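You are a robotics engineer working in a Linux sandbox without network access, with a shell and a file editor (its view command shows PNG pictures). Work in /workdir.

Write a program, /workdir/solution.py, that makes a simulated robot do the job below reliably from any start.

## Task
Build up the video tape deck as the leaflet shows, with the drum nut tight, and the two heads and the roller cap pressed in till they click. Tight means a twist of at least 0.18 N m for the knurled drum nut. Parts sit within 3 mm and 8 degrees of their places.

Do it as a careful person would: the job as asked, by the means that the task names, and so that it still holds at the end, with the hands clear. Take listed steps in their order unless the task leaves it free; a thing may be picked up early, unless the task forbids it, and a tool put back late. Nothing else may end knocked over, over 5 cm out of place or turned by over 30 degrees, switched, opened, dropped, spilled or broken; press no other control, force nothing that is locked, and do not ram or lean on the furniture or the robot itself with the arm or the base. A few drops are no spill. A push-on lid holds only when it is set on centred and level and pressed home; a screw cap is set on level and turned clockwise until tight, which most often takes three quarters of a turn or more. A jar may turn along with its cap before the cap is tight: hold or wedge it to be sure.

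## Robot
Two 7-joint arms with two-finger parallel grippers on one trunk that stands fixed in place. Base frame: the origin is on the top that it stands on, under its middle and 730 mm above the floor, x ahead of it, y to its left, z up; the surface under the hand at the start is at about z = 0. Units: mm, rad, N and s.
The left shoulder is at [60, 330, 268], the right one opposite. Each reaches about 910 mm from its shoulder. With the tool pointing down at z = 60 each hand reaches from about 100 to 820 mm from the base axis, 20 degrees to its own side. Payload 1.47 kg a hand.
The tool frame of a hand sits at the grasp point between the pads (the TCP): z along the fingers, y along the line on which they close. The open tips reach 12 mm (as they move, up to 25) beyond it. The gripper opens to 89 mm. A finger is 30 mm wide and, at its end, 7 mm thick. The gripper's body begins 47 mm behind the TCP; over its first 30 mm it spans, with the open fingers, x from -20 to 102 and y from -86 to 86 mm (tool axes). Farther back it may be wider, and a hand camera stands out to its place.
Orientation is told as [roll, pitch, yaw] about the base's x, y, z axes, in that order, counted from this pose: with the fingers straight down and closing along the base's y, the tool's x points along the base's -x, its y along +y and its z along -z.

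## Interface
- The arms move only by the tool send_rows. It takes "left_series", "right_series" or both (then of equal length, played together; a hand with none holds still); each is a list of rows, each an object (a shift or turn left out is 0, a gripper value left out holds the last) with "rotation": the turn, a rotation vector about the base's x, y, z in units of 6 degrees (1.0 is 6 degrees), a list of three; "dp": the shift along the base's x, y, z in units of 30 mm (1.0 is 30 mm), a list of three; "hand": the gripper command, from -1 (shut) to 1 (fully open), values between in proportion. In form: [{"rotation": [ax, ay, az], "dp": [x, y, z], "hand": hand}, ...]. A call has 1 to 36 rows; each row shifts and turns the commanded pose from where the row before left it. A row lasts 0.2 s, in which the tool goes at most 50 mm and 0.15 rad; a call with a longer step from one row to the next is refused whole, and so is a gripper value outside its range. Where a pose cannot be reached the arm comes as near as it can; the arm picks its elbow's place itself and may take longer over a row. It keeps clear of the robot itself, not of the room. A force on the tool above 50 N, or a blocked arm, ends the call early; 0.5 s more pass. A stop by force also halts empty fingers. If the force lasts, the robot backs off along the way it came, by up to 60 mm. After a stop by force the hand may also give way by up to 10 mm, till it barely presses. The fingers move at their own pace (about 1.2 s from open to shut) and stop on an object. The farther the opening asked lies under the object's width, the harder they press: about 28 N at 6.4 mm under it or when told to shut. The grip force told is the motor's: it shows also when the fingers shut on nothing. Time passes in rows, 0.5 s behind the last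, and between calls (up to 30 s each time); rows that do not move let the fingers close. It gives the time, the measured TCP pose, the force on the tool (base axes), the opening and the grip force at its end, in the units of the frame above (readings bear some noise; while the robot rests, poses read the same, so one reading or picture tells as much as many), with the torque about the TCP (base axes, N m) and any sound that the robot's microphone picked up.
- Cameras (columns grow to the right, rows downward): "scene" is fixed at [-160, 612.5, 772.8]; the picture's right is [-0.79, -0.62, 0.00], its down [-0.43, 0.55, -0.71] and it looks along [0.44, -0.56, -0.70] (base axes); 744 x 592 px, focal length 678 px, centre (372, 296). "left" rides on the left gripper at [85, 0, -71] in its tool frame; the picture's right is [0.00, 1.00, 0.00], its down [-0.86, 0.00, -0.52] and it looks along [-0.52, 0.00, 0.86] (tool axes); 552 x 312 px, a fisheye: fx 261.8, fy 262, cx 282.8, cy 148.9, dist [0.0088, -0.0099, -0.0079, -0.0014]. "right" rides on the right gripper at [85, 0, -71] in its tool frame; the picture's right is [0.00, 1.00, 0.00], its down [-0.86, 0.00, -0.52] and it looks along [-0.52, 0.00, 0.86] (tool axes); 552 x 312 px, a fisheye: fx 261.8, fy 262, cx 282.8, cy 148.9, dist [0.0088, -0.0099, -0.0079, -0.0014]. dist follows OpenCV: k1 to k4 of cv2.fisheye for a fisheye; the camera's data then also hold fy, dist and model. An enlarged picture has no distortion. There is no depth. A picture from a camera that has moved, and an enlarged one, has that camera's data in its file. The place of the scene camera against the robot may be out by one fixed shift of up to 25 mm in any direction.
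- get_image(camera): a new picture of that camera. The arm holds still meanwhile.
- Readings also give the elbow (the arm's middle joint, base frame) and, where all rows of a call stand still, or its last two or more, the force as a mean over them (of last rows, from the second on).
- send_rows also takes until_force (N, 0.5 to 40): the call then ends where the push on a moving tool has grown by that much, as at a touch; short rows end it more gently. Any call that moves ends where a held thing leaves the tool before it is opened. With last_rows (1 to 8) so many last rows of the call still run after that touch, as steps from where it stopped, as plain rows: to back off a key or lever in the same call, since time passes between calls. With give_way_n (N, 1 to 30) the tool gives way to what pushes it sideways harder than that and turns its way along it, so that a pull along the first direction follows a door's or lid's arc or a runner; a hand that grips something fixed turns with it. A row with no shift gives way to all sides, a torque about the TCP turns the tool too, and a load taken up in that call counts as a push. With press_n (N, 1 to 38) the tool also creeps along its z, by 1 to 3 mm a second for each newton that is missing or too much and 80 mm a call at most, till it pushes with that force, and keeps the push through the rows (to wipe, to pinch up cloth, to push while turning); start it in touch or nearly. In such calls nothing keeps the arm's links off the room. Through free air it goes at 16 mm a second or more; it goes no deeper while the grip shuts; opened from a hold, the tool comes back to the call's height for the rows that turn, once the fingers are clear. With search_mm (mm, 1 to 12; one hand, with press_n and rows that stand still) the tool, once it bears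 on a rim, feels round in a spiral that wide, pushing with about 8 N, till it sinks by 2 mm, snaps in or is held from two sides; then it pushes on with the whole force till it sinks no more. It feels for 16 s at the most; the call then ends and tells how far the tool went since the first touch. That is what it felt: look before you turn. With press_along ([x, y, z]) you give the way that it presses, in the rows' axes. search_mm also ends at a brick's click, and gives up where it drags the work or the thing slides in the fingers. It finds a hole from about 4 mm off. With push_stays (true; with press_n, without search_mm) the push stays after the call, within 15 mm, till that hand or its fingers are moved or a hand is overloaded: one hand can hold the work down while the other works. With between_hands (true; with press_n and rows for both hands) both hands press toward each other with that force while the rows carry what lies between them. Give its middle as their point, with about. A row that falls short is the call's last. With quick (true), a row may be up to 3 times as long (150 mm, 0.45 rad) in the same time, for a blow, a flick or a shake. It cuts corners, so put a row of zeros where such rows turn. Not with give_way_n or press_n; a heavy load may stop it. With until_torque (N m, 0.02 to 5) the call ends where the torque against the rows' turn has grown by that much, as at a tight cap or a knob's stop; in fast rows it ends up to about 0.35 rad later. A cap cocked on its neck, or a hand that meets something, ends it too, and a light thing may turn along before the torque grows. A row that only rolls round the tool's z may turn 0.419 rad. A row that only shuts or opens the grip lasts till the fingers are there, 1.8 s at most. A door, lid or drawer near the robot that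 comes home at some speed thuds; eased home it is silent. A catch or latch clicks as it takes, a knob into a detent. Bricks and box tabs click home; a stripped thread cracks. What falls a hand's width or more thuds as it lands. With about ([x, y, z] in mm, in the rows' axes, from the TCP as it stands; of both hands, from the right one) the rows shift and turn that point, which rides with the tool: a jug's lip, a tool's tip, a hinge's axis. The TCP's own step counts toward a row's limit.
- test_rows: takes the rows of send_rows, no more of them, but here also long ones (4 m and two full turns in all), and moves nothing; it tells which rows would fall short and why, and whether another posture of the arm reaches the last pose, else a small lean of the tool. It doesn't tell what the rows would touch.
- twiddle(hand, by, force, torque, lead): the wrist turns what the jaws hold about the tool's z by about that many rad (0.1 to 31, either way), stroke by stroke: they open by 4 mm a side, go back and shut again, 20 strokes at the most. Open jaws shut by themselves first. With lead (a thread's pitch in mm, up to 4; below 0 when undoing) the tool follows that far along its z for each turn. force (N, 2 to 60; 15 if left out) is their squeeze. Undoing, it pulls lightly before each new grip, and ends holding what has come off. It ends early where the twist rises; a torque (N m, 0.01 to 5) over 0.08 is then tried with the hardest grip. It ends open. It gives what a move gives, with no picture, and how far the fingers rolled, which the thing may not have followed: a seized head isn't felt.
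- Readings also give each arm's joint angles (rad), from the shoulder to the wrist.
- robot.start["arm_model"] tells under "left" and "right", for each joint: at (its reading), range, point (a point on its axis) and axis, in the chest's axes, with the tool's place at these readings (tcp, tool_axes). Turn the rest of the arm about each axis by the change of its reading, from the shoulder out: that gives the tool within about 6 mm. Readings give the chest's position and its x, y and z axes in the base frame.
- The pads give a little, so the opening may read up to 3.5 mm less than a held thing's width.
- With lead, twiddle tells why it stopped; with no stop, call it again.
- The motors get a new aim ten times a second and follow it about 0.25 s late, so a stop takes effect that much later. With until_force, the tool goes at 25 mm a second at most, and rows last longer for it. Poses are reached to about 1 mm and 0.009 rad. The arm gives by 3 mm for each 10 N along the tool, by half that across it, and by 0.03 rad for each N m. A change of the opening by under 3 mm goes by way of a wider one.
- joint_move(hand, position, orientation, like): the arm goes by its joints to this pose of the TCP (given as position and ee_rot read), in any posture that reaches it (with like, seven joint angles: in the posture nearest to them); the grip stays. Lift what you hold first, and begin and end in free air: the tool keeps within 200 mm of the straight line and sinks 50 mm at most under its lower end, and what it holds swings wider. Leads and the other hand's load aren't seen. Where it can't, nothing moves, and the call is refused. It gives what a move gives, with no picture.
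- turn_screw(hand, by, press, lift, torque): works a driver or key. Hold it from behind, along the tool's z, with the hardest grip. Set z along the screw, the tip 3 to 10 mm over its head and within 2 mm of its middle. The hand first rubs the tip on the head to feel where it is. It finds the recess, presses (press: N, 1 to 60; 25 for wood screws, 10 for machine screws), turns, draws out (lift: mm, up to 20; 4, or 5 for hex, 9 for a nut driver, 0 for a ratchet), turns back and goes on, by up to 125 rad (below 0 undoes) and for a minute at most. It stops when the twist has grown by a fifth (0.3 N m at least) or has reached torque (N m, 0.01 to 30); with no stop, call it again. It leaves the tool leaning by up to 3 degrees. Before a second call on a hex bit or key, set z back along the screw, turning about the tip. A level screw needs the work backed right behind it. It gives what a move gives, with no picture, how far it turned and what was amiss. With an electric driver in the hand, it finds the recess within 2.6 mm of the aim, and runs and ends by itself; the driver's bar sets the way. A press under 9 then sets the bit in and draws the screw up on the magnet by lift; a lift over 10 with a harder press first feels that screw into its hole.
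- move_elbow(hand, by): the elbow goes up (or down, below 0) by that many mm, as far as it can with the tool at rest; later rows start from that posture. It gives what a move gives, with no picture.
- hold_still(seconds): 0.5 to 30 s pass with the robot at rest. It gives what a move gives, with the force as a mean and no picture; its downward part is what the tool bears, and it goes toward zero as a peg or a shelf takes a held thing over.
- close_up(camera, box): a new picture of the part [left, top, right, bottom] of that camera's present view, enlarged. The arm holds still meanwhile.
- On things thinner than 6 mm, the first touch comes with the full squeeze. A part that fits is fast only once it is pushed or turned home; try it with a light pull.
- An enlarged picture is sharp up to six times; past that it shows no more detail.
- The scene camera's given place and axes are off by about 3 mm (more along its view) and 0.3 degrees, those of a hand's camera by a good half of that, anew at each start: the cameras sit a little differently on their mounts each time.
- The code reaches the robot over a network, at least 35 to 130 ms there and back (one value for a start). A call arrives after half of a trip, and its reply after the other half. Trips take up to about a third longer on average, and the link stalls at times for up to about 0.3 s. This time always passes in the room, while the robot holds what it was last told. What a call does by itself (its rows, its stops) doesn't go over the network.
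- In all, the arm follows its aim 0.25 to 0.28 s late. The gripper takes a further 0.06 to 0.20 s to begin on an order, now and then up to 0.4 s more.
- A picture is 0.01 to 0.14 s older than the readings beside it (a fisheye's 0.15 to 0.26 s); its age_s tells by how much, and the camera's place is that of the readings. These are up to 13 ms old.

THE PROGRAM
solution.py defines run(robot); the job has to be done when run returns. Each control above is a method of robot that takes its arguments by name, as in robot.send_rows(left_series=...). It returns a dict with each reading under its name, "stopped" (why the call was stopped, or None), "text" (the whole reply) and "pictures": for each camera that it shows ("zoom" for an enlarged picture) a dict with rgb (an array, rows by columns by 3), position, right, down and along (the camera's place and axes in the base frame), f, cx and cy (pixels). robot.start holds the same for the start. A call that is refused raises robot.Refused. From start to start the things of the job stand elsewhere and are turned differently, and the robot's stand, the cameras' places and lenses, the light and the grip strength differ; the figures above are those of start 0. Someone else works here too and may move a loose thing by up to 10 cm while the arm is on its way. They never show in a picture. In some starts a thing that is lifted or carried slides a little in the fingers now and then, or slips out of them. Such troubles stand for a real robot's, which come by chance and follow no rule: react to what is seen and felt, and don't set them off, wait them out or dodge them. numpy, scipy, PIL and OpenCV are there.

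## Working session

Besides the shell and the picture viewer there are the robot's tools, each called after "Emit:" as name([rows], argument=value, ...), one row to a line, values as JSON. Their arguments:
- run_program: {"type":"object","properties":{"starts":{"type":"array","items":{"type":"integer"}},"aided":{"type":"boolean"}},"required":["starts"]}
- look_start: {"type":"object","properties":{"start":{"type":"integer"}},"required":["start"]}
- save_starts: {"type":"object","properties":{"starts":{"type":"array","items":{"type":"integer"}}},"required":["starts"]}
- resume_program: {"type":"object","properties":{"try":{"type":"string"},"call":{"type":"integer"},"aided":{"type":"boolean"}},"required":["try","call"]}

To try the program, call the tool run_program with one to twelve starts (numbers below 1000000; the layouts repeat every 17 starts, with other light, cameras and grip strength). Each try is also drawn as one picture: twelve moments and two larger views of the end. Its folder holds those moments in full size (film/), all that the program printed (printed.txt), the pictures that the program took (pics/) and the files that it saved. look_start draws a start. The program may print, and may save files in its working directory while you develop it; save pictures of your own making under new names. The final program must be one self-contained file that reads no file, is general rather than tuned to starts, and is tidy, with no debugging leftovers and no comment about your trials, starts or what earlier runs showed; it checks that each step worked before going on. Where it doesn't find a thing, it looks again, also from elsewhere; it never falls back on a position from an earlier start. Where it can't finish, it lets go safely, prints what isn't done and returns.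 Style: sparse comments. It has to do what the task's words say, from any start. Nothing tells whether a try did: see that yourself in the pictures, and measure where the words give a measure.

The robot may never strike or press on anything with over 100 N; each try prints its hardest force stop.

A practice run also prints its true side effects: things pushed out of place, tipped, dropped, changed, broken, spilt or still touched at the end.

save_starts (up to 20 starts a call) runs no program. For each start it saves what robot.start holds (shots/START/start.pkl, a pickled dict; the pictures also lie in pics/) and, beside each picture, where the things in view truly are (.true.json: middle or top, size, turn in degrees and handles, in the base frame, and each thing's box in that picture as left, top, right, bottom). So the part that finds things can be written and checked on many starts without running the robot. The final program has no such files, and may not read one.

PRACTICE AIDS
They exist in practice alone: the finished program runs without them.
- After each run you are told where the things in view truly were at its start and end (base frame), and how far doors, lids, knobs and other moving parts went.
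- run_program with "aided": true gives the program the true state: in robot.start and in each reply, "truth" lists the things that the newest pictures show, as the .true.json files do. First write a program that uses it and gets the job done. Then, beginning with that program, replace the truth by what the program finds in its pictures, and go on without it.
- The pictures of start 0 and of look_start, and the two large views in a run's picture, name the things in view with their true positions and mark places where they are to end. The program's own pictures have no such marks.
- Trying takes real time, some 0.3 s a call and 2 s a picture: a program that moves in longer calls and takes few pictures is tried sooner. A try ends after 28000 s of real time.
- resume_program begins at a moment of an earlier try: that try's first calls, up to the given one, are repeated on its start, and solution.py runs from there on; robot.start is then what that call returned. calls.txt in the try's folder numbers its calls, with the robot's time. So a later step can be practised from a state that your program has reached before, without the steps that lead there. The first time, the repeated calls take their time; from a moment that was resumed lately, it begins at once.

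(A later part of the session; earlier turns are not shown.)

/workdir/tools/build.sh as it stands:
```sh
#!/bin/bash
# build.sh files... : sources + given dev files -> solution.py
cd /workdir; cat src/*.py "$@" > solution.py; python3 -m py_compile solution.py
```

```bash
cd /workdir && cat src/f_room.py src/g_find.py src/h_cell.py
```

```text
# ---------------------------------------------------------------- the room

CELL = 3.
PLAN_X, PLAN_Y = np.meshgrid(np.arange(-120, 800, CELL), np.arange(-620, 620, CELL))
BOARD_TOP, SHELF_TOP = 9., 400.
BOARD = Shape(blocks=[((-110, -150, BOARD_TOP - .8), (110, 150, BOARD_TOP), 'wood')], gap=5)


def mat_colour(views):
    """The mat's colour to this camera; it is the bluest large thing on the table."""
    rgb = np.vstack([cv2.blur(view.rgb, (3, 3))[::4, ::4].reshape(-1, 3) for view in views]).astype(float)
    warmth = np.log((rgb[:, 0] + 8) / (rgb[:, 2] + 8))
    return np.median(rgb[warmth < np.percentile(warmth, 10) + .1], 0)


def plan(views, paint, z):
    """A map of the table at height z: the mean of what paint gives for the views that show each place."""
    points = np.dstack([PLAN_X, PLAN_Y, 0 * PLAN_X + z])
    total, count = 0 * PLAN_X, 0 * PLAN_X
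    for view in views:
        pixels = view.project(points)
        total += sample(paint(view) * view.clear(), pixels)
        count += sample(view.clear(), pixels)
    return total / np.maximum(count, 1)


def best_rectangle(values, half, yaws, rim=10):
    """The pose of the rectangle that holds high values and has low ones round it, and their mean inside."""
    reach = int(np.hypot(*half) / CELL + 2 * rim / CELL)
    x, y = np.mgrid[-reach:reach + 1, -reach:reach + 1][::-1] * CELL
    found = []
    for yaw in yaws:
        out = np.maximum(abs(x * np.cos(yaw) + y * np.sin(yaw)) - half[0], abs(y * np.cos(yaw) - x * np.sin(yaw)) - half[1])
        inside = np.clip(.5 - out / CELL, 0, 1)
        score = cv2.filter2D(values.astype(np.float32), -1, 2 * inside - (out < rim), borderType=cv2.BORDER_CONSTANT)
        at = np.unravel_index(score.argmax(), score.shape)
        found.append((score[at] / inside.sum(), pose((PLAN_X[at], PLAN_Y[at], 0), rot_z(yaw))))
    return max(found, key=lambda f: f[0])


def level(T):
    return pose([*T[:2, 3], 0], rot_z(heading(T)))


def fit_flat(shape, T, views, reaches=(5, 4, 3, 2, 1.5, 1, .7, .5, .4)):
    return level(fit(shape, T, views, [20, 20, .01, 1e-4, 1e-4, .2], reaches))


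def support(shape, T, views):
    """The share of the shape's edges that these views bear out."""
    shares, counts = np.array([edge_support(shape, T, view) for view in views]).T
    return shares @ counts / max(counts.sum(), 1)


class Room:
    """The walls, the leaflet, the boards and the deck; until they are seen, the room is taken to be narrow."""

    def __init__(self):
        self.left, self.right, self.back = 450., -490., -100.
        self.leaflet, self.leaflet_half = pose((500, -30, 0)), 300.
        self.boards, self.deck = [], None

    def measure(self, views):
        mat = plan(views, lambda view: 2 * view.likeness('mat') - 1, 0)
        rows = PLAN_Y[(mat > .5).sum(1) > 50, 0]
        if not len(rows) or np.ptp(rows) < 800:
            raise Trouble('the mat is not seen')
        self.right, self.left, self.back = rows.min() - 28, rows.max() + 30, PLAN_X[0, (mat > .5).sum(0) > 30].min()
        paper = plan(views, lambda view: 1 - 2 * view.ground() - view.likeness('plate'), 0) * (PLAN_X > 430)
        score, T = best_rectangle(paper, (20, 212), np.arange(-10, 11) * DEG, 16)
        if score > .5:
            self.leaflet, self.leaflet_half = T @ pose((-20, 0, 0)), 216.
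        wood = plan(views, lambda view: view.likeness('wood') - view.likeness('mat'), BOARD_TOP)
        self.boards = []
        for side in (PLAN_Y > 0) & (PLAN_Y < rows.max()), (PLAN_Y < 0) & (PLAN_Y > rows.min()):
            score, T = best_rectangle(wood * side, (110, 150), np.arange(0, 180, 2) * DEG)
            if score > .5:
                self.boards.append(fit_flat(BOARD, T, views))

    def find_deck(self, views):
        plate = plan(views, lambda view: .7 * view.likeness('plate') + .3 - 1.3 * view.ground(), PLATE)
        _, T = best_rectangle(plate * (PLAN_X < self.leaflet[0, 3] + 10), (133, 98), np.arange(0, 180, 2) * DEG)
        poses = [fit_flat(DECK, T @ pose(R=rot_z(a)), views) for a in (0, np.pi)]
        shares = [support(DECK, T, views) for T in poses]
        if max(shares) < .22:
            raise Trouble('the deck is not seen')
        self.deck = poses[np.argmax(shares)]

    def levels(self, point, reach):
        """The heights of what a thing within reach of this point may rest on."""
        found, covered = [], False
        for T, half, top in [(board, (110, 150), BOARD_TOP) for board in self.boards] + [(self.deck, (131, 96), PLATE)]:
            out = (abs(apply(inverse(T), point)[:2]) - half).max()
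            found += [top] * bool(out < reach)
            covered |= out < -reach
        return sorted(set(found + [0.] * (not covered)))

    def solids(self, floor=0.):
        solids, big = Solids(), 2000
        solids.add_box((-big, -big, -100), (big, big, floor))
        solids.add_box((-big, -big, 0), (big, self.right, big))
        solids.add_box((-big, self.left, 0), (big, big, SHELF_TOP))
        solids.add_box((self.leaflet[0, 3] + 205, -big, 0), (big, big, big))
        solids.add_box((-70, -35, 0), (92, 35, 115))
        solids.add_box((-300, -40, 0), (25, 40, 1200))
        solids.add_cylinder(0, 0, 55, 60)
        for y in (-330, 330):
            solids.add_cylinder(60, y, 64, 25)
        for front, top in ((-2, 70), (20, 135), (44, 200), (66, 268)):
            solids.add_box((front, -self.leaflet_half, 0), (195, self.leaflet_half, top), self.leaflet)
        return solids
# ---------------------------------------------------------------- finding the parts

def resting_turns(part, detail):
    """Ways in which a part may be turned as it rests: roughly (0), finely (1), or with the rare ones too (2)."""
    def ring(tilt, count, spin=0., span=2 * np.pi):
        return [rot_z(a) @ rot_y(tilt * DEG) @ rot_z(spin) for a in np.arange(count) * span / count]

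    if part.round:
        turns = [np.eye(3)] + (ring(14, 8) + ring(28, 14) + ring(43, 18) if detail else ring(25, 7) + ring(45, 7))
        if part.two_ended:
            return turns + ring(90, 12, span=np.pi) + (ring(68, 20) if detail else [])
        if detail == 2:
            turns += [R for tilt in range(60, 170, 15) for R in ring(tilt, int(22 * np.sin(tilt * DEG)))]
        return turns + ring(90, 12) + ring(180, 1)
    turns = ring(0, 12, span=np.pi)
    for spin in (0, np.pi / 2):
        turns += ring(90, 24, spin) if detail else ring(90, 8, spin, np.pi)
        turns += [R for tilt in (22, 45, 68, 112, 150) for R in ring(tilt, 20, spin)] if detail == 2 else []
    return turns + ring(180, 12, span=np.pi) if detail else turns


def likely(part, T):
    """Parts seldom rest upside down, and flat ones seldom on their rims."""
    tall = part.height > 1.8 * part.radius
    return 1. if lean(T) < (100 if tall else 55) * DEG or part.two_ended else .97 if not part.round else .75


def evidence(part, T, view, shifts=np.zeros((1, 3))):
    """What the picture's colours and edges say for the part at T, moved by each shift, and the most they could say."""
    shape, middle = part.shape, part.middle(T)
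    eye, centre = apply(inverse(T), view.eye), view.project(middle)
    moves = view.project(middle + shifts) - centre
    step = part.bulk / 10
    pixels = centre + np.mgrid[-11:12, -11:12].reshape(2, -1).T * step / view.pixel_size(middle)
    reach, piece = shape.cast(eye, view.rays(pixels) @ T[:3, :3])
    colours = np.where(np.isfinite(reach), shape.colours[piece], '')
    score, most = np.zeros(len(shifts)), 0.
    for colour in set(colours) & set(COLOURS):
        at = pixels[colours == colour, None]
        score += .3 * step ** 2 * sample(view.odds(colour), at + moves).sum(0)
        most += .3 * step ** 2 * (.7 * sample(view.clear(), at) + .3).sum()
    points, tangents = shape.edges(eye)
    at = view.project(apply(T, points))
    along = view.project(apply(T, points + tangents)) - at
    length = np.linalg.norm(along, axis=1) * view.pixel_size(middle) * shape.gap
    x, y = unit(along).T
    grain = sample(view.grain(), at[:, None] + moves)
    score += (length * (y * y - x * x)) @ grain[..., 0] - (length * 2 * x * y) @ grain[..., 1]
    return score, most + length @ (.7 * sample(view.clear(), at[:, None])[:, 0] + .3)


def guesses(part, views, near, reach, room, detail):
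    """(score, share of the best possible, pose) for each way that the part may rest near a point, best first."""
    steps = np.arange(-reach, reach + .1, 1.2)
    shifts = np.stack(np.meshgrid(steps, steps, [0.]), -1).reshape(-1, 3)
    found = []
    for R in resting_turns(part, detail):
        for z in room.levels(near, reach + part.radius):
            T = part.resting(np.r_[near[:2], z], R)
            score, most = (sum(column) for column in zip(*[evidence(part, T, view, shifts) for view in views]))
            best = score.max() * likely(part, T)
            found.append((best, best / most, shifted(T, shifts[score.argmax()])))
    return sorted(found, key=lambda guess: -guess[0])


def spots(part, views, free, count=7):
    """Points on the table where the part's colours gather."""
    colours = set(part.shape.colours) & set(COLOURS)
    paint = free * plan(views, lambda view: np.max([view.likeness(c) for c in colours], 0) * (1 - view.ground()), part.height * .8)
    sigma = part.radius / CELL * .6
    amount = ndimage.gaussian_filter(paint, sigma) - ndimage.gaussian_filter(paint, 3 * sigma)
    peaks = np.argwhere((amount == ndimage.maximum_filter(amount, 7)) & (amount > .04) & free)
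    return [np.array([PLAN_X[i, j], PLAN_Y[i, j], part.height / 2])
            for i, j in sorted(peaks, key=lambda peak: -amount[tuple(peak)])[:count]]


def sightings(part, views, room, free):
    """(worth, share, pose) of whatever looks like the part in the views."""
    found = []
    for point in part.not_at[-2:]:
        free = free & ~near_on_plan(point, 12)
    for point in spots(part, views, free):
        clearness = [sample(view.clear(), view.project(point + circle(part.radius, 8))[None]).mean()
                     + .5 * unit(view.eye - point)[2] for view in views]
        score, share, T = guesses(part, [views[np.argmax(clearness)]], point, 9, room, 0)[0]
        if share > .2:
            found.append((score * share, share, T))
    return found


def share_out(parts, views, room, free):
    """Gives each part the pose of a sighting of its own, or None, so that together they explain the views best."""
    places, doubtful = [], parts
    for _ in range(2):
        seen = [(part, *sighting) for part in {p.name: p for p in doubtful}.values() for sighting in sightings(part, views, room, free)]
        for part, worth, share, T in sorted(seen, key=lambda sighting: -sighting[1]):
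            place = next((p for p in places if np.linalg.norm((p[0] - part.middle(T))[:2]) < .6 * (p[1] + part.radius)), None)
            if place is None:
                place = part.middle(T), part.radius, {}
                places.append(place)
            if worth > place[2].get(part.name, (0,))[0]:
                place[2][part.name] = worth, share, T
        table = [[place[2].get(part.name, (0, 0, None)) for place in places] + [(0, 0, None)] * len(parts) for part in parts]
        _, chosen = linear_sum_assignment([[entry[0] for entry in row] for row in table], maximize=True)
        doubtful = []
        for part, row, k in zip(parts, table, chosen):
            _, share, part.T = row[k]
            if share < .5:
                doubtful.append(part)
            else:
                free = free & ~near_on_plan(part.middle(), part.radius + 4)


def near_on_plan(point, reach):
    return np.hypot(PLAN_X - point[0], PLAN_Y - point[1]) < reach


def laid_flat(part, T, room):
    """The nearest pose in which the part lies flat on what is under it, and the angle between the two."""
    ends = np.vstack([np.eye(3), -np.eye(3)])
    up = unit(T[2, :3] * [1, 1, 0]) if part.round and abs(T[2, 2]) < .7 else ends[(ends @ T[2, :3]).argmax()]
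    under = np.r_[part.middle(T)[:2], room.levels(part.middle(T), 0)[-1]]
    return part.resting(under, align(T[:3, :3] @ up, UP) @ T[:3, :3]), np.arccos(min(up @ T[2, :3], 1))


def pin_down(part, views, near, reach, room, detail):
    """The part's pose near a point, the share of the evidence for it, and the share of its edges seen."""
    found = []
    for _, _, T in guesses(part, views, near, reach, room, detail)[:6]:
        T = fit(part.shape, T, views, [3, 3, 1.5, .15, .15, .15], (2, 1.5, 1.1, .8, .6, .45, .3))
        flat, tilt = laid_flat(part, T, room)
        on_edge = len(room.levels(part.middle(T), part.radius * .9)) > 1
        poses = [(T, .8 if tilt < 6 * DEG or not on_edge else .93)]
        if tilt < 20 * DEG:
            poses.append((fit(part.shape, flat, views, [3, 3, .05, .001, .001, .1], (1.5, 1, .7, .5, .4, .3, .3)), 1))
        for T, prior in poses:
            score, most = (sum(column) for column in zip(*[evidence(part, T, view) for view in views]))
            edges = support(part.shape, T, views)
            found.append((score[0] * likely(part, T) * prior * (edges + .3), T, score[0] / most, edges))
    return max(found, key=lambda f: f[0])[1:]
# ---------------------------------------------------------------- looking round

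class Cell:
    """The robot, and what it knows of the room and the parts."""

    def __init__(self, robot):
        self.robot, self.reading, self.resting = robot, robot.start, False
        self.room, self.parts, self.surveys = Room(), parts_in_order(), 0
        self.hands = [Hand(self, 'left'), Hand(self, 'right')]
        self.hands[0].other, self.hands[1].other = self.hands[::-1]
        self.hand = self.hands[1]

    def command(self, name, **arguments):
        self.reading, self.resting = getattr(self.robot, name)(**arguments), name == 'hold_still'
        return self.reading

    def rest(self):
        if not self.resting:
            self.command('hold_still', seconds=.5)

    def park(self, hand):
        if not hand.parked:
            side = np.sign(hand.arm.shoulder[1])
            hand.travel(hand.free_options([pose((x, side * y, 520), rot_z(a * DEG) @ DOWN)
                                           for x, y in ((230, 380), (300, 350)) for a in range(0, 360, 45)]))
            hand.parked = True

    def park_both(self):
        try:
            self.park(self.hand)
        except Trouble:
            self.park(self.hand.other)
            self.park(self.hand)
        self.park(self.hand.other)

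    def draw_in(self):
        """Parks the arms at the start, when the walls are only known to be beyond them."""
        for hand in self.hands:
            (centres,), radii, _ = hand.arm.balls(hand.q, hand.balls())
            self.room.left = max(self.room.left, (centres[:, 1] + radii)[centres[:, 2] - radii < SHELF_TOP].max() + 10)
            self.room.right = min(self.room.right, (centres[:, 1] - radii).min() - 10)
        self.park_both()
        self.room = Room()

    def use(self, hand):
        """Makes this the working hand; the other one gets out of the way."""
        self.park(hand.other)
        self.hand = hand
        return hand

    def hands_for(self, point):
        return sorted(self.hands, key=lambda hand: abs(point[1] - hand.arm.shoulder[1]) - 150 * (hand is self.hand))

    def things(self, but=None):
        """Shapes and poses of the deck's fittings and of the parts that stand about or are fitted."""
        parts = [(p.shape, self.room.deck @ p.seat if p.fitted else p.T) for p in self.parts if p is not but]
        return [(FITTINGS, self.room.deck)] + [(shape, T) for shape, T in parts if T is not None]

    def obstacles(self, but=None):
        solids = self.room.solids()
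        for board in self.room.boards:
            solids.add_box((-110, -150, 0), (110, 150, BOARD_TOP), board)
        solids.add_box((-135, -100, 0), (135, 100, PLATE), self.room.deck)
        for shape, T in self.things(but):
            solids.add_shape(shape, T)
        return solids

    def view(self, target, size, choices, solids=Solids()):
        """A picture of target from the best of these (distance, azimuth, elevation, cost)."""
        self.hand.travel(self.hand.view_options(target, min(size, 380 if size > 200 else 60), choices, solids))
        return self.hand.look(target, size)

    def tiles(self, points):
        """Wide pictures from above these points, as far as the working hand gets there."""
        choices = [(distance, a * DEG, elevation * DEG, cost) for a in range(0, 360, 90)
                   for distance, elevation, cost in ((400, 90, 0), (420, 78, .4), (450, 66, 1.2))]
        views = []
        for x, y in points:
            try:
                views.append(self.view(np.array([x, y, 10.]), 380, choices))
            except Trouble:
                continue
        if not views:
            raise Trouble('the hand gets to no place to look from')
        return views

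    def survey(self):
        """Looks over the whole table, each time from other places, for the boards, the deck and the loose parts."""
        shift = circle(35 * min(self.surveys, 1), 5)[2 * self.surveys % 5]
        self.surveys += 1
        seen = {}
        for hand in (self.hand, self.hand.other):
            side = np.sign(self.use(hand).arm.shoulder[1])
            seen[hand] = self.tiles([(x + shift[0], side * y + shift[1]) for x, y in ((170, 350), (170, 110), (470, 110), (470, 350))])
            hand.mat = mat_colour(seen[hand])
            for view in seen[hand]:
                view.mat = hand.mat
        views = sum(seen.values(), [])
        self.room.measure(views)
        self.room.find_deck(views)
        for hand in (self.hand, self.hand.other):
            if not hand.calibrated:
                self.calibrate(self.use(hand))
                for view in seen[hand]:
                    view.T = view.tool @ CAMERA_ON_TOOL @ hand.mount
        self.room.boards = [fit_flat(BOARD, board, views) for board in self.room.boards]
        self.find_parts(views)

    def find_parts(self, views):
        room, loose = self.room, [part for part in self.parts if not part.fitted]
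        for part in loose:
            part.T = None
        fixed = room.solids(-50)
        if self.surveys == 1 or not any(part.handled for part in loose):
            fixed.add_box((-135, -100, 0), (135, 100, PLATE), room.deck)
        for view in views:
            view.covers, view.maps = view.covers + [(fixed, np.eye(4))] + self.things(), {}
        free = fixed.distance(np.dstack([PLAN_X, PLAN_Y, 0 * PLAN_X + 20])) > 4
        share_out(loose, views, room, free & (PLAN_X > room.back) & (PLAN_Y < room.left - 10) & (PLAN_Y > room.right + 10))

    def find_deck(self):
        """Looks for the deck round the place where it was."""
        self.room.find_deck(self.tiles(self.room.deck[:2, 3] + circle(70, 3)[:, :2]))

    def calibrate(self, hand):
        """Finds how the camera sits on the hand, from pictures of the deck from four sides."""
        for attempt in range(4):
            target, views = apply(self.room.deck, [0, 0, PLATE]), []
            for side in range(20 * attempt, 360, 90):
                choices = [((side + a) * DEG, e * DEG, abs(a) / 20 + (e - 62) / 10) for a in range(-60, 61, 20) for e in (62, 72, 82, 95)]
                hand.travel(hand.free_options([viewer(target, 270, a, e) for a, e, _ in choices], [c[2] for c in choices]))
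                views.append(hand.look(target, 300))
            deck, mount = fit_mount(self.room.deck, views)
            if min(support(DECK, deck, [view]) for view in views) > .42:
                self.room.deck, hand.mount, hand.calibrated = deck, mount, True
                return
            self.find_deck()
        raise Trouble('the camera cannot be matched to the deck')

    def inspect(self, part):
        """Settles a loose part's pose from two close pictures; gives these, or none if the part isn't there."""
        solids, views = self.obstacles(part), []
        point, reach = part.middle(), 12
        for heights in ((230, 88, 0), (260, 76, .6), (300, 64, 1.5)), ((220, 52, 0), (250, 60, .5), (300, 50, .8), (300, 70, 2)):
            choices = [(d, a * DEG, e * DEG, cost + self.view_cost(part, views, a * DEG, e * DEG))
                       for d, e, cost in heights for a in range(0, 360, 20)]
            views.append(self.view(point, 110, choices, solids))
            views[-1].covers += [(shape, T) for shape, T in self.things(part) if shape is FITTINGS or np.linalg.norm(T[:3, 3] - point) < 150]
            part.T, share, edges = pin_down(part, views, point, reach, self.room, 1)
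            if .2 < share < .62 and len(views) > 1:
                part.T, share, edges = pin_down(part, views, point, reach, self.room, 2)
            if share < .24 + .05 * len(views) or edges < .14 + .06 * len(views):
                part.not_at.append(point)
                part.T = None
                return []
            point, reach = part.middle(), 6
        return views

    @staticmethod
    def view_cost(part, views, azimuth, elevation):
        """A second picture should come from another side than the first, and show a head's marks."""
        if not views:
            return 0
        back = UP * np.sin(elevation) - np.array([np.cos(azimuth), np.sin(azimuth), 0]) * np.cos(elevation)
        first = unit(views[0].eye - part.middle())
        cost = max(30 - np.arccos(min(back @ first, 1)) / DEG, 0) / 5
        if not part.round:
            face = part.T[:3, np.ptp(part.shape.blocks[-1], axis=0).argmin()]
            cost += 10 * max(.55 - max(abs(face @ back), abs(face @ first)), 0)
        return cost


def fit_mount(deck, views):
    """The deck's pose and the camera's true seat on its mount, from views of the deck from several sides."""
    mount = np.eye(4)
    slack = np.array([50, 50, .02, 1e-4, 1e-4, 1, 2, 2, 3, .004, .004, .004])
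    for reach in (5, 4, 4, 3, 3, 2, 2, 1.5, 1, .7, .5, .4, .3, .3):
        rows, sides = [np.diag(1 / slack)], [-np.r_[np.zeros(6), mount[:3, 3], turn_vector(mount[:3, :3])] / slack]
        for view in views:
            a, b, points = edge_equations(DECK, deck, view, view.edges(DECK, deck), reach)
            pull = a[:, :3] @ view.T[:3, :3]
            rows.append(np.c_[a, -pull, -np.cross(apply(inverse(view.T), points), pull)])
            sides.append(b)
        a = np.vstack(rows)
        step = np.linalg.solve(a.T @ a, a.T @ np.concatenate(sides))
        deck, mount = level(nudge(deck, step[:6])), mount @ pose(step[6:9], turn(step[9:]))
        for view in views:
            view.T = view.tool @ CAMERA_ON_TOOL @ mount
    return deck, mount
```

```bash
cd /workdir && cat src/i_grasp.py && tools/build.sh dev/z_log.py && wc solution.py
```

```text
# ---------------------------------------------------------------- planning a grip

PAD_HALF = 15.
WIDE, NARROW = 14., 7.
NUT_STROKES = 2., 1.


class Hold:
    """A way to grip a part: the tool's pose in the part's axes, the width between the fingers, and a cost."""

    def __init__(self, part, T, width, pitch, cost):
        self.T, self.width, self.pitch, self.cost = T, width, pitch, cost
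        self.depth = tip_reach(width) - apply(inverse(T), part.shape.points)[:, 2].min()


def holds(part, over_end):
    """Ways to grip the part from its top end, or from its bottom end; best first."""
    half, (low, high), end = part.half, part.zone, np.eye(4)
    floors, contact = [(low, 0), (low + 3, .4)], (low - 3, high)
    if low > 4 and part.radius < 2 * half.max():
        floors, contact = floors + [(3, .6)], (0, high)
    if over_end:
        end, floors, contact = part.flip, [(3, 0), (6, .4)], (0, part.height)
        if part.round:
            radius, z0, z1 = part.shape.rounds[part.shape.rounds[:, 2].argmax(), 2:]
            half, contact = (radius, radius), (part.height - z1, part.height - z0)
    found = []
    for side in range(1 if part.round else 2):
        width, across = 2 * half[1 - side], 0 if part.round else half[side] - 2
        touch = np.array([(x, 0, z) for x in (-across, 0, across) for z in np.linspace(*contact, 40)])
        for pitch in np.arange(-90, 91, 15) * DEG:
            R = rot_y(pitch) @ DOWN
            for offset in (0, -5, 5, -10, 10):
                for floor, cost in floors:
                    tip = np.array([offset, 0, floor + PAD_HALF * abs(np.sin(pitch))])
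                    on_pad = (touch - tip) @ R
                    on_pad = touch[(abs(on_pad[:, 0]) < PAD_HALF - 2) & (on_pad[:, 2] < 0) & (on_pad[:, 2] > -35)]
                    length = np.ptp(on_pad[:, 2]) if len(on_pad) else 0
                    if length > 4.5:
                        T = end @ pose(R=rot_z(side * np.pi / 2)) @ pose(tip - tip_reach(width) * R[:, 2], R)
                        found.append(Hold(part, T, width, pitch, cost + abs(offset) / 8 + max(11 - length, 0) / 3))
    return sorted(found, key=lambda hold: hold.cost)


class Reach:
    """The ways for a hand to come, with a hold, to a part at one of several poses."""

    def __init__(self, hand, part, hold, poses, costs, solids, sweep=0.):
        self.hand, self.part, self.hold, self.solids, self.sweep = hand, part, hold, solids, sweep
        self.poses, self.grips = poses, poses @ hold.T
        self.open = hand_balls(hold.width + WIDE)
        self.bulk = self.open[self.open[:, 3] > 12]
        tilt = np.arccos(np.clip(-self.grips[:, 2, 2], -1, 1))
        self.costs = np.where(tilt < 80 * DEG, costs + (tilt / (40 * DEG)) ** 2, np.inf)
        self.openings = np.zeros(len(poses))
        live = np.isfinite(self.costs)
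        self.costs[live] += crowding(hand_gap(solids, self.bulk, self.grips[live]))
        live = np.isfinite(self.costs)
        wide, narrow = self.finger_cost(live, WIDE), self.finger_cost(live, NARROW) + 1
        self.costs[live] += np.minimum(wide, narrow)
        self.openings[live] = hold.width + np.where(wide < narrow, WIDE, NARROW)

    def finger_cost(self, which, extra):
        balls = np.vstack([hand_balls(self.hold.width), hand_balls(self.hold.width + extra)])
        gap = np.min([hand_gap(self.solids, balls[balls[:, 3] < 12], self.grips[which] @ pose((0, 0, -back)))
                      for back in (0, self.hold.depth / 2, self.hold.depth)], 0)
        return np.where(gap > .8, np.maximum(2.5 - gap, 0) + np.maximum(10 - gap, 0) / 10, np.inf)

    def options(self, loaded):
        """Options for Hand.travel; a loaded hand comes straight down, an empty one along its fingers."""
        if loaded:
            balls = np.vstack([self.open, np.r_[self.part.middle(inverse(self.hold.T)), self.part.bulk]])
            paths = [[raised(grip, balls), grip] for grip in self.grips]
        else:
            paths = [[raised(before(grip, self.hold), self.open), before(grip, self.hold), grip] for grip in self.grips]
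        if self.sweep:
            paths = [path + [rolled(path[-1], -self.sweep)] for path in paths]
        return self.hand.options(np.array(paths), self.costs, self.solids, self.bulk)


def before(grip, hold):
    """The tool's pose with the fingertips a little short of the part."""
    return grip @ pose((0, 0, -hold.depth - 10))


def rolled(T, angle):
    return pose(T[:3, 3], rot_z(angle) @ T[:3, :3])


def twins(part):
    """The poses that the part has to all appearances."""
    T = part.T
    if part.round and lean(T) > .02:
        T = pose(T[:3, 3], rot_z(np.arctan2(T[1, 2], T[0, 2])) @ rot_y(lean(T)))
    return np.concatenate([T @ part.spins] + [T @ part.flip @ part.spins] * part.two_ended)


def free_places(cell, part, near, turns):
    """Poses, and their costs, in which the part could be set down on the table, turned in one of these ways."""
    points = np.array([(x, y, BOARD_TOP + 45) for x in range(170, 540, 20) for y in range(-380, 381, 20)], float)
    solids = cell.obstacles(part)
    solids.add_box((-135, -100, 0), (135, 100, 60), cell.room.deck)
    for other in cell.parts:
        if other is not part and other.T is not None and not other.fitted:
            solids.add_cylinder(*other.middle()[:2], other.bulk, 60)
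    costs = np.linalg.norm(points - near, axis=1) / 400 + np.hypot(points[:, 0] - 380, abs(points[:, 1]) - 270) / 120
    usable = np.flatnonzero(solids.distance(points) > max(part.bulk + 15, 40))
    chosen = []
    for k in usable[np.argsort(costs[usable])]:
        levels = cell.room.levels(points[k], part.bulk + 10)
        if len(chosen) < 8 and len(levels) == 1 and all(np.hypot(*(points[k] - p)[:2]) > 70 for p, _ in chosen):
            chosen.append((np.r_[points[k, :2], levels], costs[k]))
    poses = [part.resting(point, rot_z(a * DEG) @ R) for point, _ in chosen for a in range(0, 360, 30) for R in turns]
    return np.array(poses).reshape(-1, 4, 4), np.repeat([cost for _, cost in chosen], 12 * len(turns))


def errands(part):
    """What a grip can be for, best first: the seat, standing the part up, laying it down, or only moving it."""
    tilt = min(lean(part.T), np.pi - lean(part.T)) if part.two_ended else lean(part.T)
    return ['seat'] * int(tilt < 55 * DEG) + ['stand' if tilt < 115 * DEG else 'lay'] + ['move'] * int(tilt > 10 * DEG)


def goals_for(cell, part, errand, T):
    """Poses and costs for the end of an errand with the part, which is taken up at T."""
    if errand == 'seat':
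        return cell.room.deck @ part.seat @ part.spins, 0
    turns = {'stand': [np.eye(3)], 'move': [T[:3, :3]],
             'lay': [rot_y(s * np.pi / 2) @ rot_z(a * np.pi / 2) for s in (-1, 1) for a in range(1 if part.round else 2)]}[errand]
    poses, costs = free_places(cell, part, part.middle(T), turns)
    if errand == 'move':
        costs = costs + 4 * abs(poses[:, 1, 2] + np.sign(poses[:, 1, 3]) * np.hypot(poses[:, 0, 2], poses[:, 1, 2])) / 2
    return poses, costs


def plan_grip(cell, hand, part, errand):
    """The cost of the best hold with which the hand can run the errand, its Reach for the part, and the options."""
    solids, poses = cell.obstacles(part), twins(part)
    candidates = holds(part, errand == 'lay') + (holds(part, True) if errand == 'move' and not part.two_ended else [])
    if errand == 'seat':
        candidates = [hold for hold in candidates if abs(hold.pitch) < 35 * DEG and not (part.screws and hold.T[0, 3])]
    goals, costs = goals_for(cell, part, errand, part.T)
    ranked = []
    for hold in candidates if len(goals) else ():
        take = Reach(hand, part, hold, poses, 0, solids)
        if np.isfinite(take.costs).any():
            give = errand != 'move' and Reach(hand, part, hold, goals, costs, solids, NUT_STROKES[-1] * (errand == 'seat' and part.screws))
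            cost = hold.cost + 4 * abs(hold.pitch) * (errand == 'seat')
            ranked.append((cost + take.costs.min() + (give and give.costs.min()), cost, take, give))
    best, tried = None, []
    for least, cost, take, give in sorted(ranked, key=lambda entry: entry[0]):
        if not np.isfinite(least) or best and best[0] < least + 3.5:
            break
        tried.append((take.hold.pitch, take.hold.width))
        if tried.count(tried[-1]) > 2:
            continue
        taking = take.options(False)
        giving = taking and (give.options(True) if give else [[0]])
        if giving and (not best or cost + taking[0][0] + giving[0][0] < best[0]):
            best = cost + taking[0][0] + giving[0][0], take, taking
    return best
 1870 12292 95304 solution.py
```

Emit:
run_program(starts=[0,2], aided=true)

```text
start 0: the program ran to its end; ended at 361 s after 170 calls; force stops 0; side effects: deck audio is still touched; picture: runs/013_start0/film.png
truly, at the start (base frame, mm): video tape deck middle [363.0, -11.0, 42.0], turned -82.0 degrees; large white gear middle [451.0, -213.0, 19.0], turned -77.0 degrees; small blue gear middle [269.0, -212.0, 19.0], turned -103.0 degrees; grey reel table middle [214.0, -391.0, 21.0], turned -143.0 degrees; black reel table middle [471.0, -305.0, 22.0], turned 95.0 degrees; orange clutch wheel middle [401.0, -291.0, 19.0], turned 106.0 degrees; dull lower drum middle [177.0, 366.0, 9.0], turned -174.0 degrees; green-topped head drum middle [476.0, 206.0, 17.0], turned -17.0 degrees; white guide roller middle [596.0, 241.0, 13.0], turned 17.0 degrees; white guide roller middle [195.0, 60.0, 13.0], turned 94.0 degrees; rubber pinch roller middle [261.0, -297.0, 20.0], turned 78.0 degrees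; knurled drum nut middle [171.0, 277.0, 7.0], turned 60.0 degrees; red erase head middle [236.0, 441.0, 15.0], turned 173.0 degrees; silver sound head middle [412.0, 168.0, 9.0], turned -146.0 degrees; yellow roller cap middle [466.0, -454.0, 6.0], turned -89.0 degrees; tape deck leaflet middle [661.0, -9.0, 133.0], turned -89.0 degrees
truly, at the end (base frame, mm): video tape deck middle [363.0, -11.0, 42.0], turned -82.0 degrees; large white gear middle [451.0, -213.0, 19.0], turned -77.0 degrees; small blue gear middle [269.0, -212.0, 19.0], turned -103.0 degrees; grey reel table middle [214.0, -391.0, 21.0], turned -143.0 degrees; black reel table middle [471.0, -305.0, 22.0], turned 95.0 degrees; orange clutch wheel middle [401.0, -291.0, 19.0], turned 106.0 degrees; dull lower drum middle [177.0, 366.0, 9.0], turned -174.0 degrees; green-topped head drum middle [476.0, 206.0, 17.0], turned -17.0 degrees; white guide roller middle [596.0, 241.0, 13.0], turned 17.0 degrees; white guide roller middle [195.0, 60.0, 13.0], turned 94.0 degrees; rubber pinch roller middle [261.0, -297.0, 20.0], turned 78.0 degrees; knurled drum nut middle [171.0, 277.0, 7.0], turned 60.0 degrees; red erase head middle [236.0, 441.0, 15.0], turned 173.0 degrees; silver sound head middle [301.0, 350.0, 491.0], turned 90.0 degrees; yellow roller cap middle [466.0, -454.0, 6.0], turned -89.0 degrees; parts carton middle [343.0, 563.0, 343.0], turned 170.0 degrees
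sound head: the hand met something
sound head: the hand met something
sound head: the hand met something
sound head: the hand met something
sound head: the hand met something
sound head: the hand met something
sound head: the hand met something
sound head: the hand met something
sound head: the hand met something
sound head: the hand met something
sound head: the hand met something
sound head: the hand met something
sound head: the hand met something
sound head: the hand met something
the sound head could not be fitted
not done: sound head, erase head, lower drum, head drum, drum nut, pinch roller, roller cap, guide roller, guide roller, small gear, large gear, clutch wheel, black reel, grey reel
169 calls 33 pics 431 s real, 361 s sim

start 2: the program ran to its end; ended at 1335 s after 776 calls; force stops 0; side effects: none; picture: runs/013_start2/film.png
truly, at the start (base frame, mm): video tape deck middle [393.0, -2.0, 42.0], turned 99.0 degrees; large white gear middle [428.0, -203.0, 19.0], turned 109.0 degrees; small blue gear middle [426.0, -468.0, 10.0], turned 112.0 degrees; grey reel table middle [340.0, -226.0, 22.0], turned 150.0 degrees; black reel table middle [567.0, -375.0, 13.0], turned 101.0 degrees; orange clutch wheel middle [178.0, 9.0, 10.0], turned 38.0 degrees; dull lower drum middle [582.0, 324.0, 9.0], turned -20.0 degrees; green-topped head drum middle [433.0, 216.0, 17.0], turned -109.0 degrees; white guide roller middle [423.0, 367.0, 22.0], turned -72.0 degrees; white guide roller middle [345.0, 413.0, 22.0], turned 97.0 degrees; rubber pinch roller middle [257.0, -287.0, 20.0], turned -57.0 degrees; knurled drum nut middle [212.0, 363.0, 16.0], turned -119.0 degrees; red erase head middle [424.0, 461.0, 15.0], turned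 -127.0 degrees; silver sound head middle [216.0, 298.0, 24.0], turned 110.0 degrees; yellow roller cap middle [452.0, -306.0, 15.0], turned -7.0 degrees; parts carton middle [343.0, 563.0, 343.0], turned 170.0 degrees
truly, at the end (base frame, mm): video tape deck middle [393.0, -2.0, 42.0], turned 99.0 degrees; large white gear middle [377.0, 89.0, 47.0], turned -153.0 degrees; small blue gear middle [422.0, 96.0, 47.0], turned 106.0 degrees; grey reel table middle [461.0, -64.0, 50.0], turned -155.0 degrees; black reel table middle [448.0, 24.0, 50.0], turned 155.0 degrees; orange clutch wheel middle [454.0, -20.0, 47.0], turned -29.0 degrees; dull lower drum middle [349.0, -31.0, 49.0], turned -41.0 degrees; green-topped head drum middle [349.0, -31.0, 66.0], turned -145.0 degrees; white guide roller middle [383.0, -78.0, 52.0], turned -153.0 degrees; white guide roller middle [374.0, 26.0, 52.0], turned 60.0 degrees; rubber pinch roller middle [310.0, 91.0, 50.0], turned 57.0 degrees; knurled drum nut middle [349.0, -31.0, 81.0], turned 143.0 degrees; red erase head middle [348.0, -118.0, 49.0], turned -82.0 degrees; silver sound head middle [312.0, 37.0, 49.0], turned 99.0 degrees; yellow roller cap middle [310.0, 91.0, 68.0], turned 93.0 degrees; parts carton middle [343.0, 563.0, 343.0], turned 170.0 degrees
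erase head: the left arm finds no free way
drum nut: the left arm finds no free way
drum nut: the left arm finds no free way
the deck is built
727 calls 104 pics 1613 s real, 1335 s sim
```

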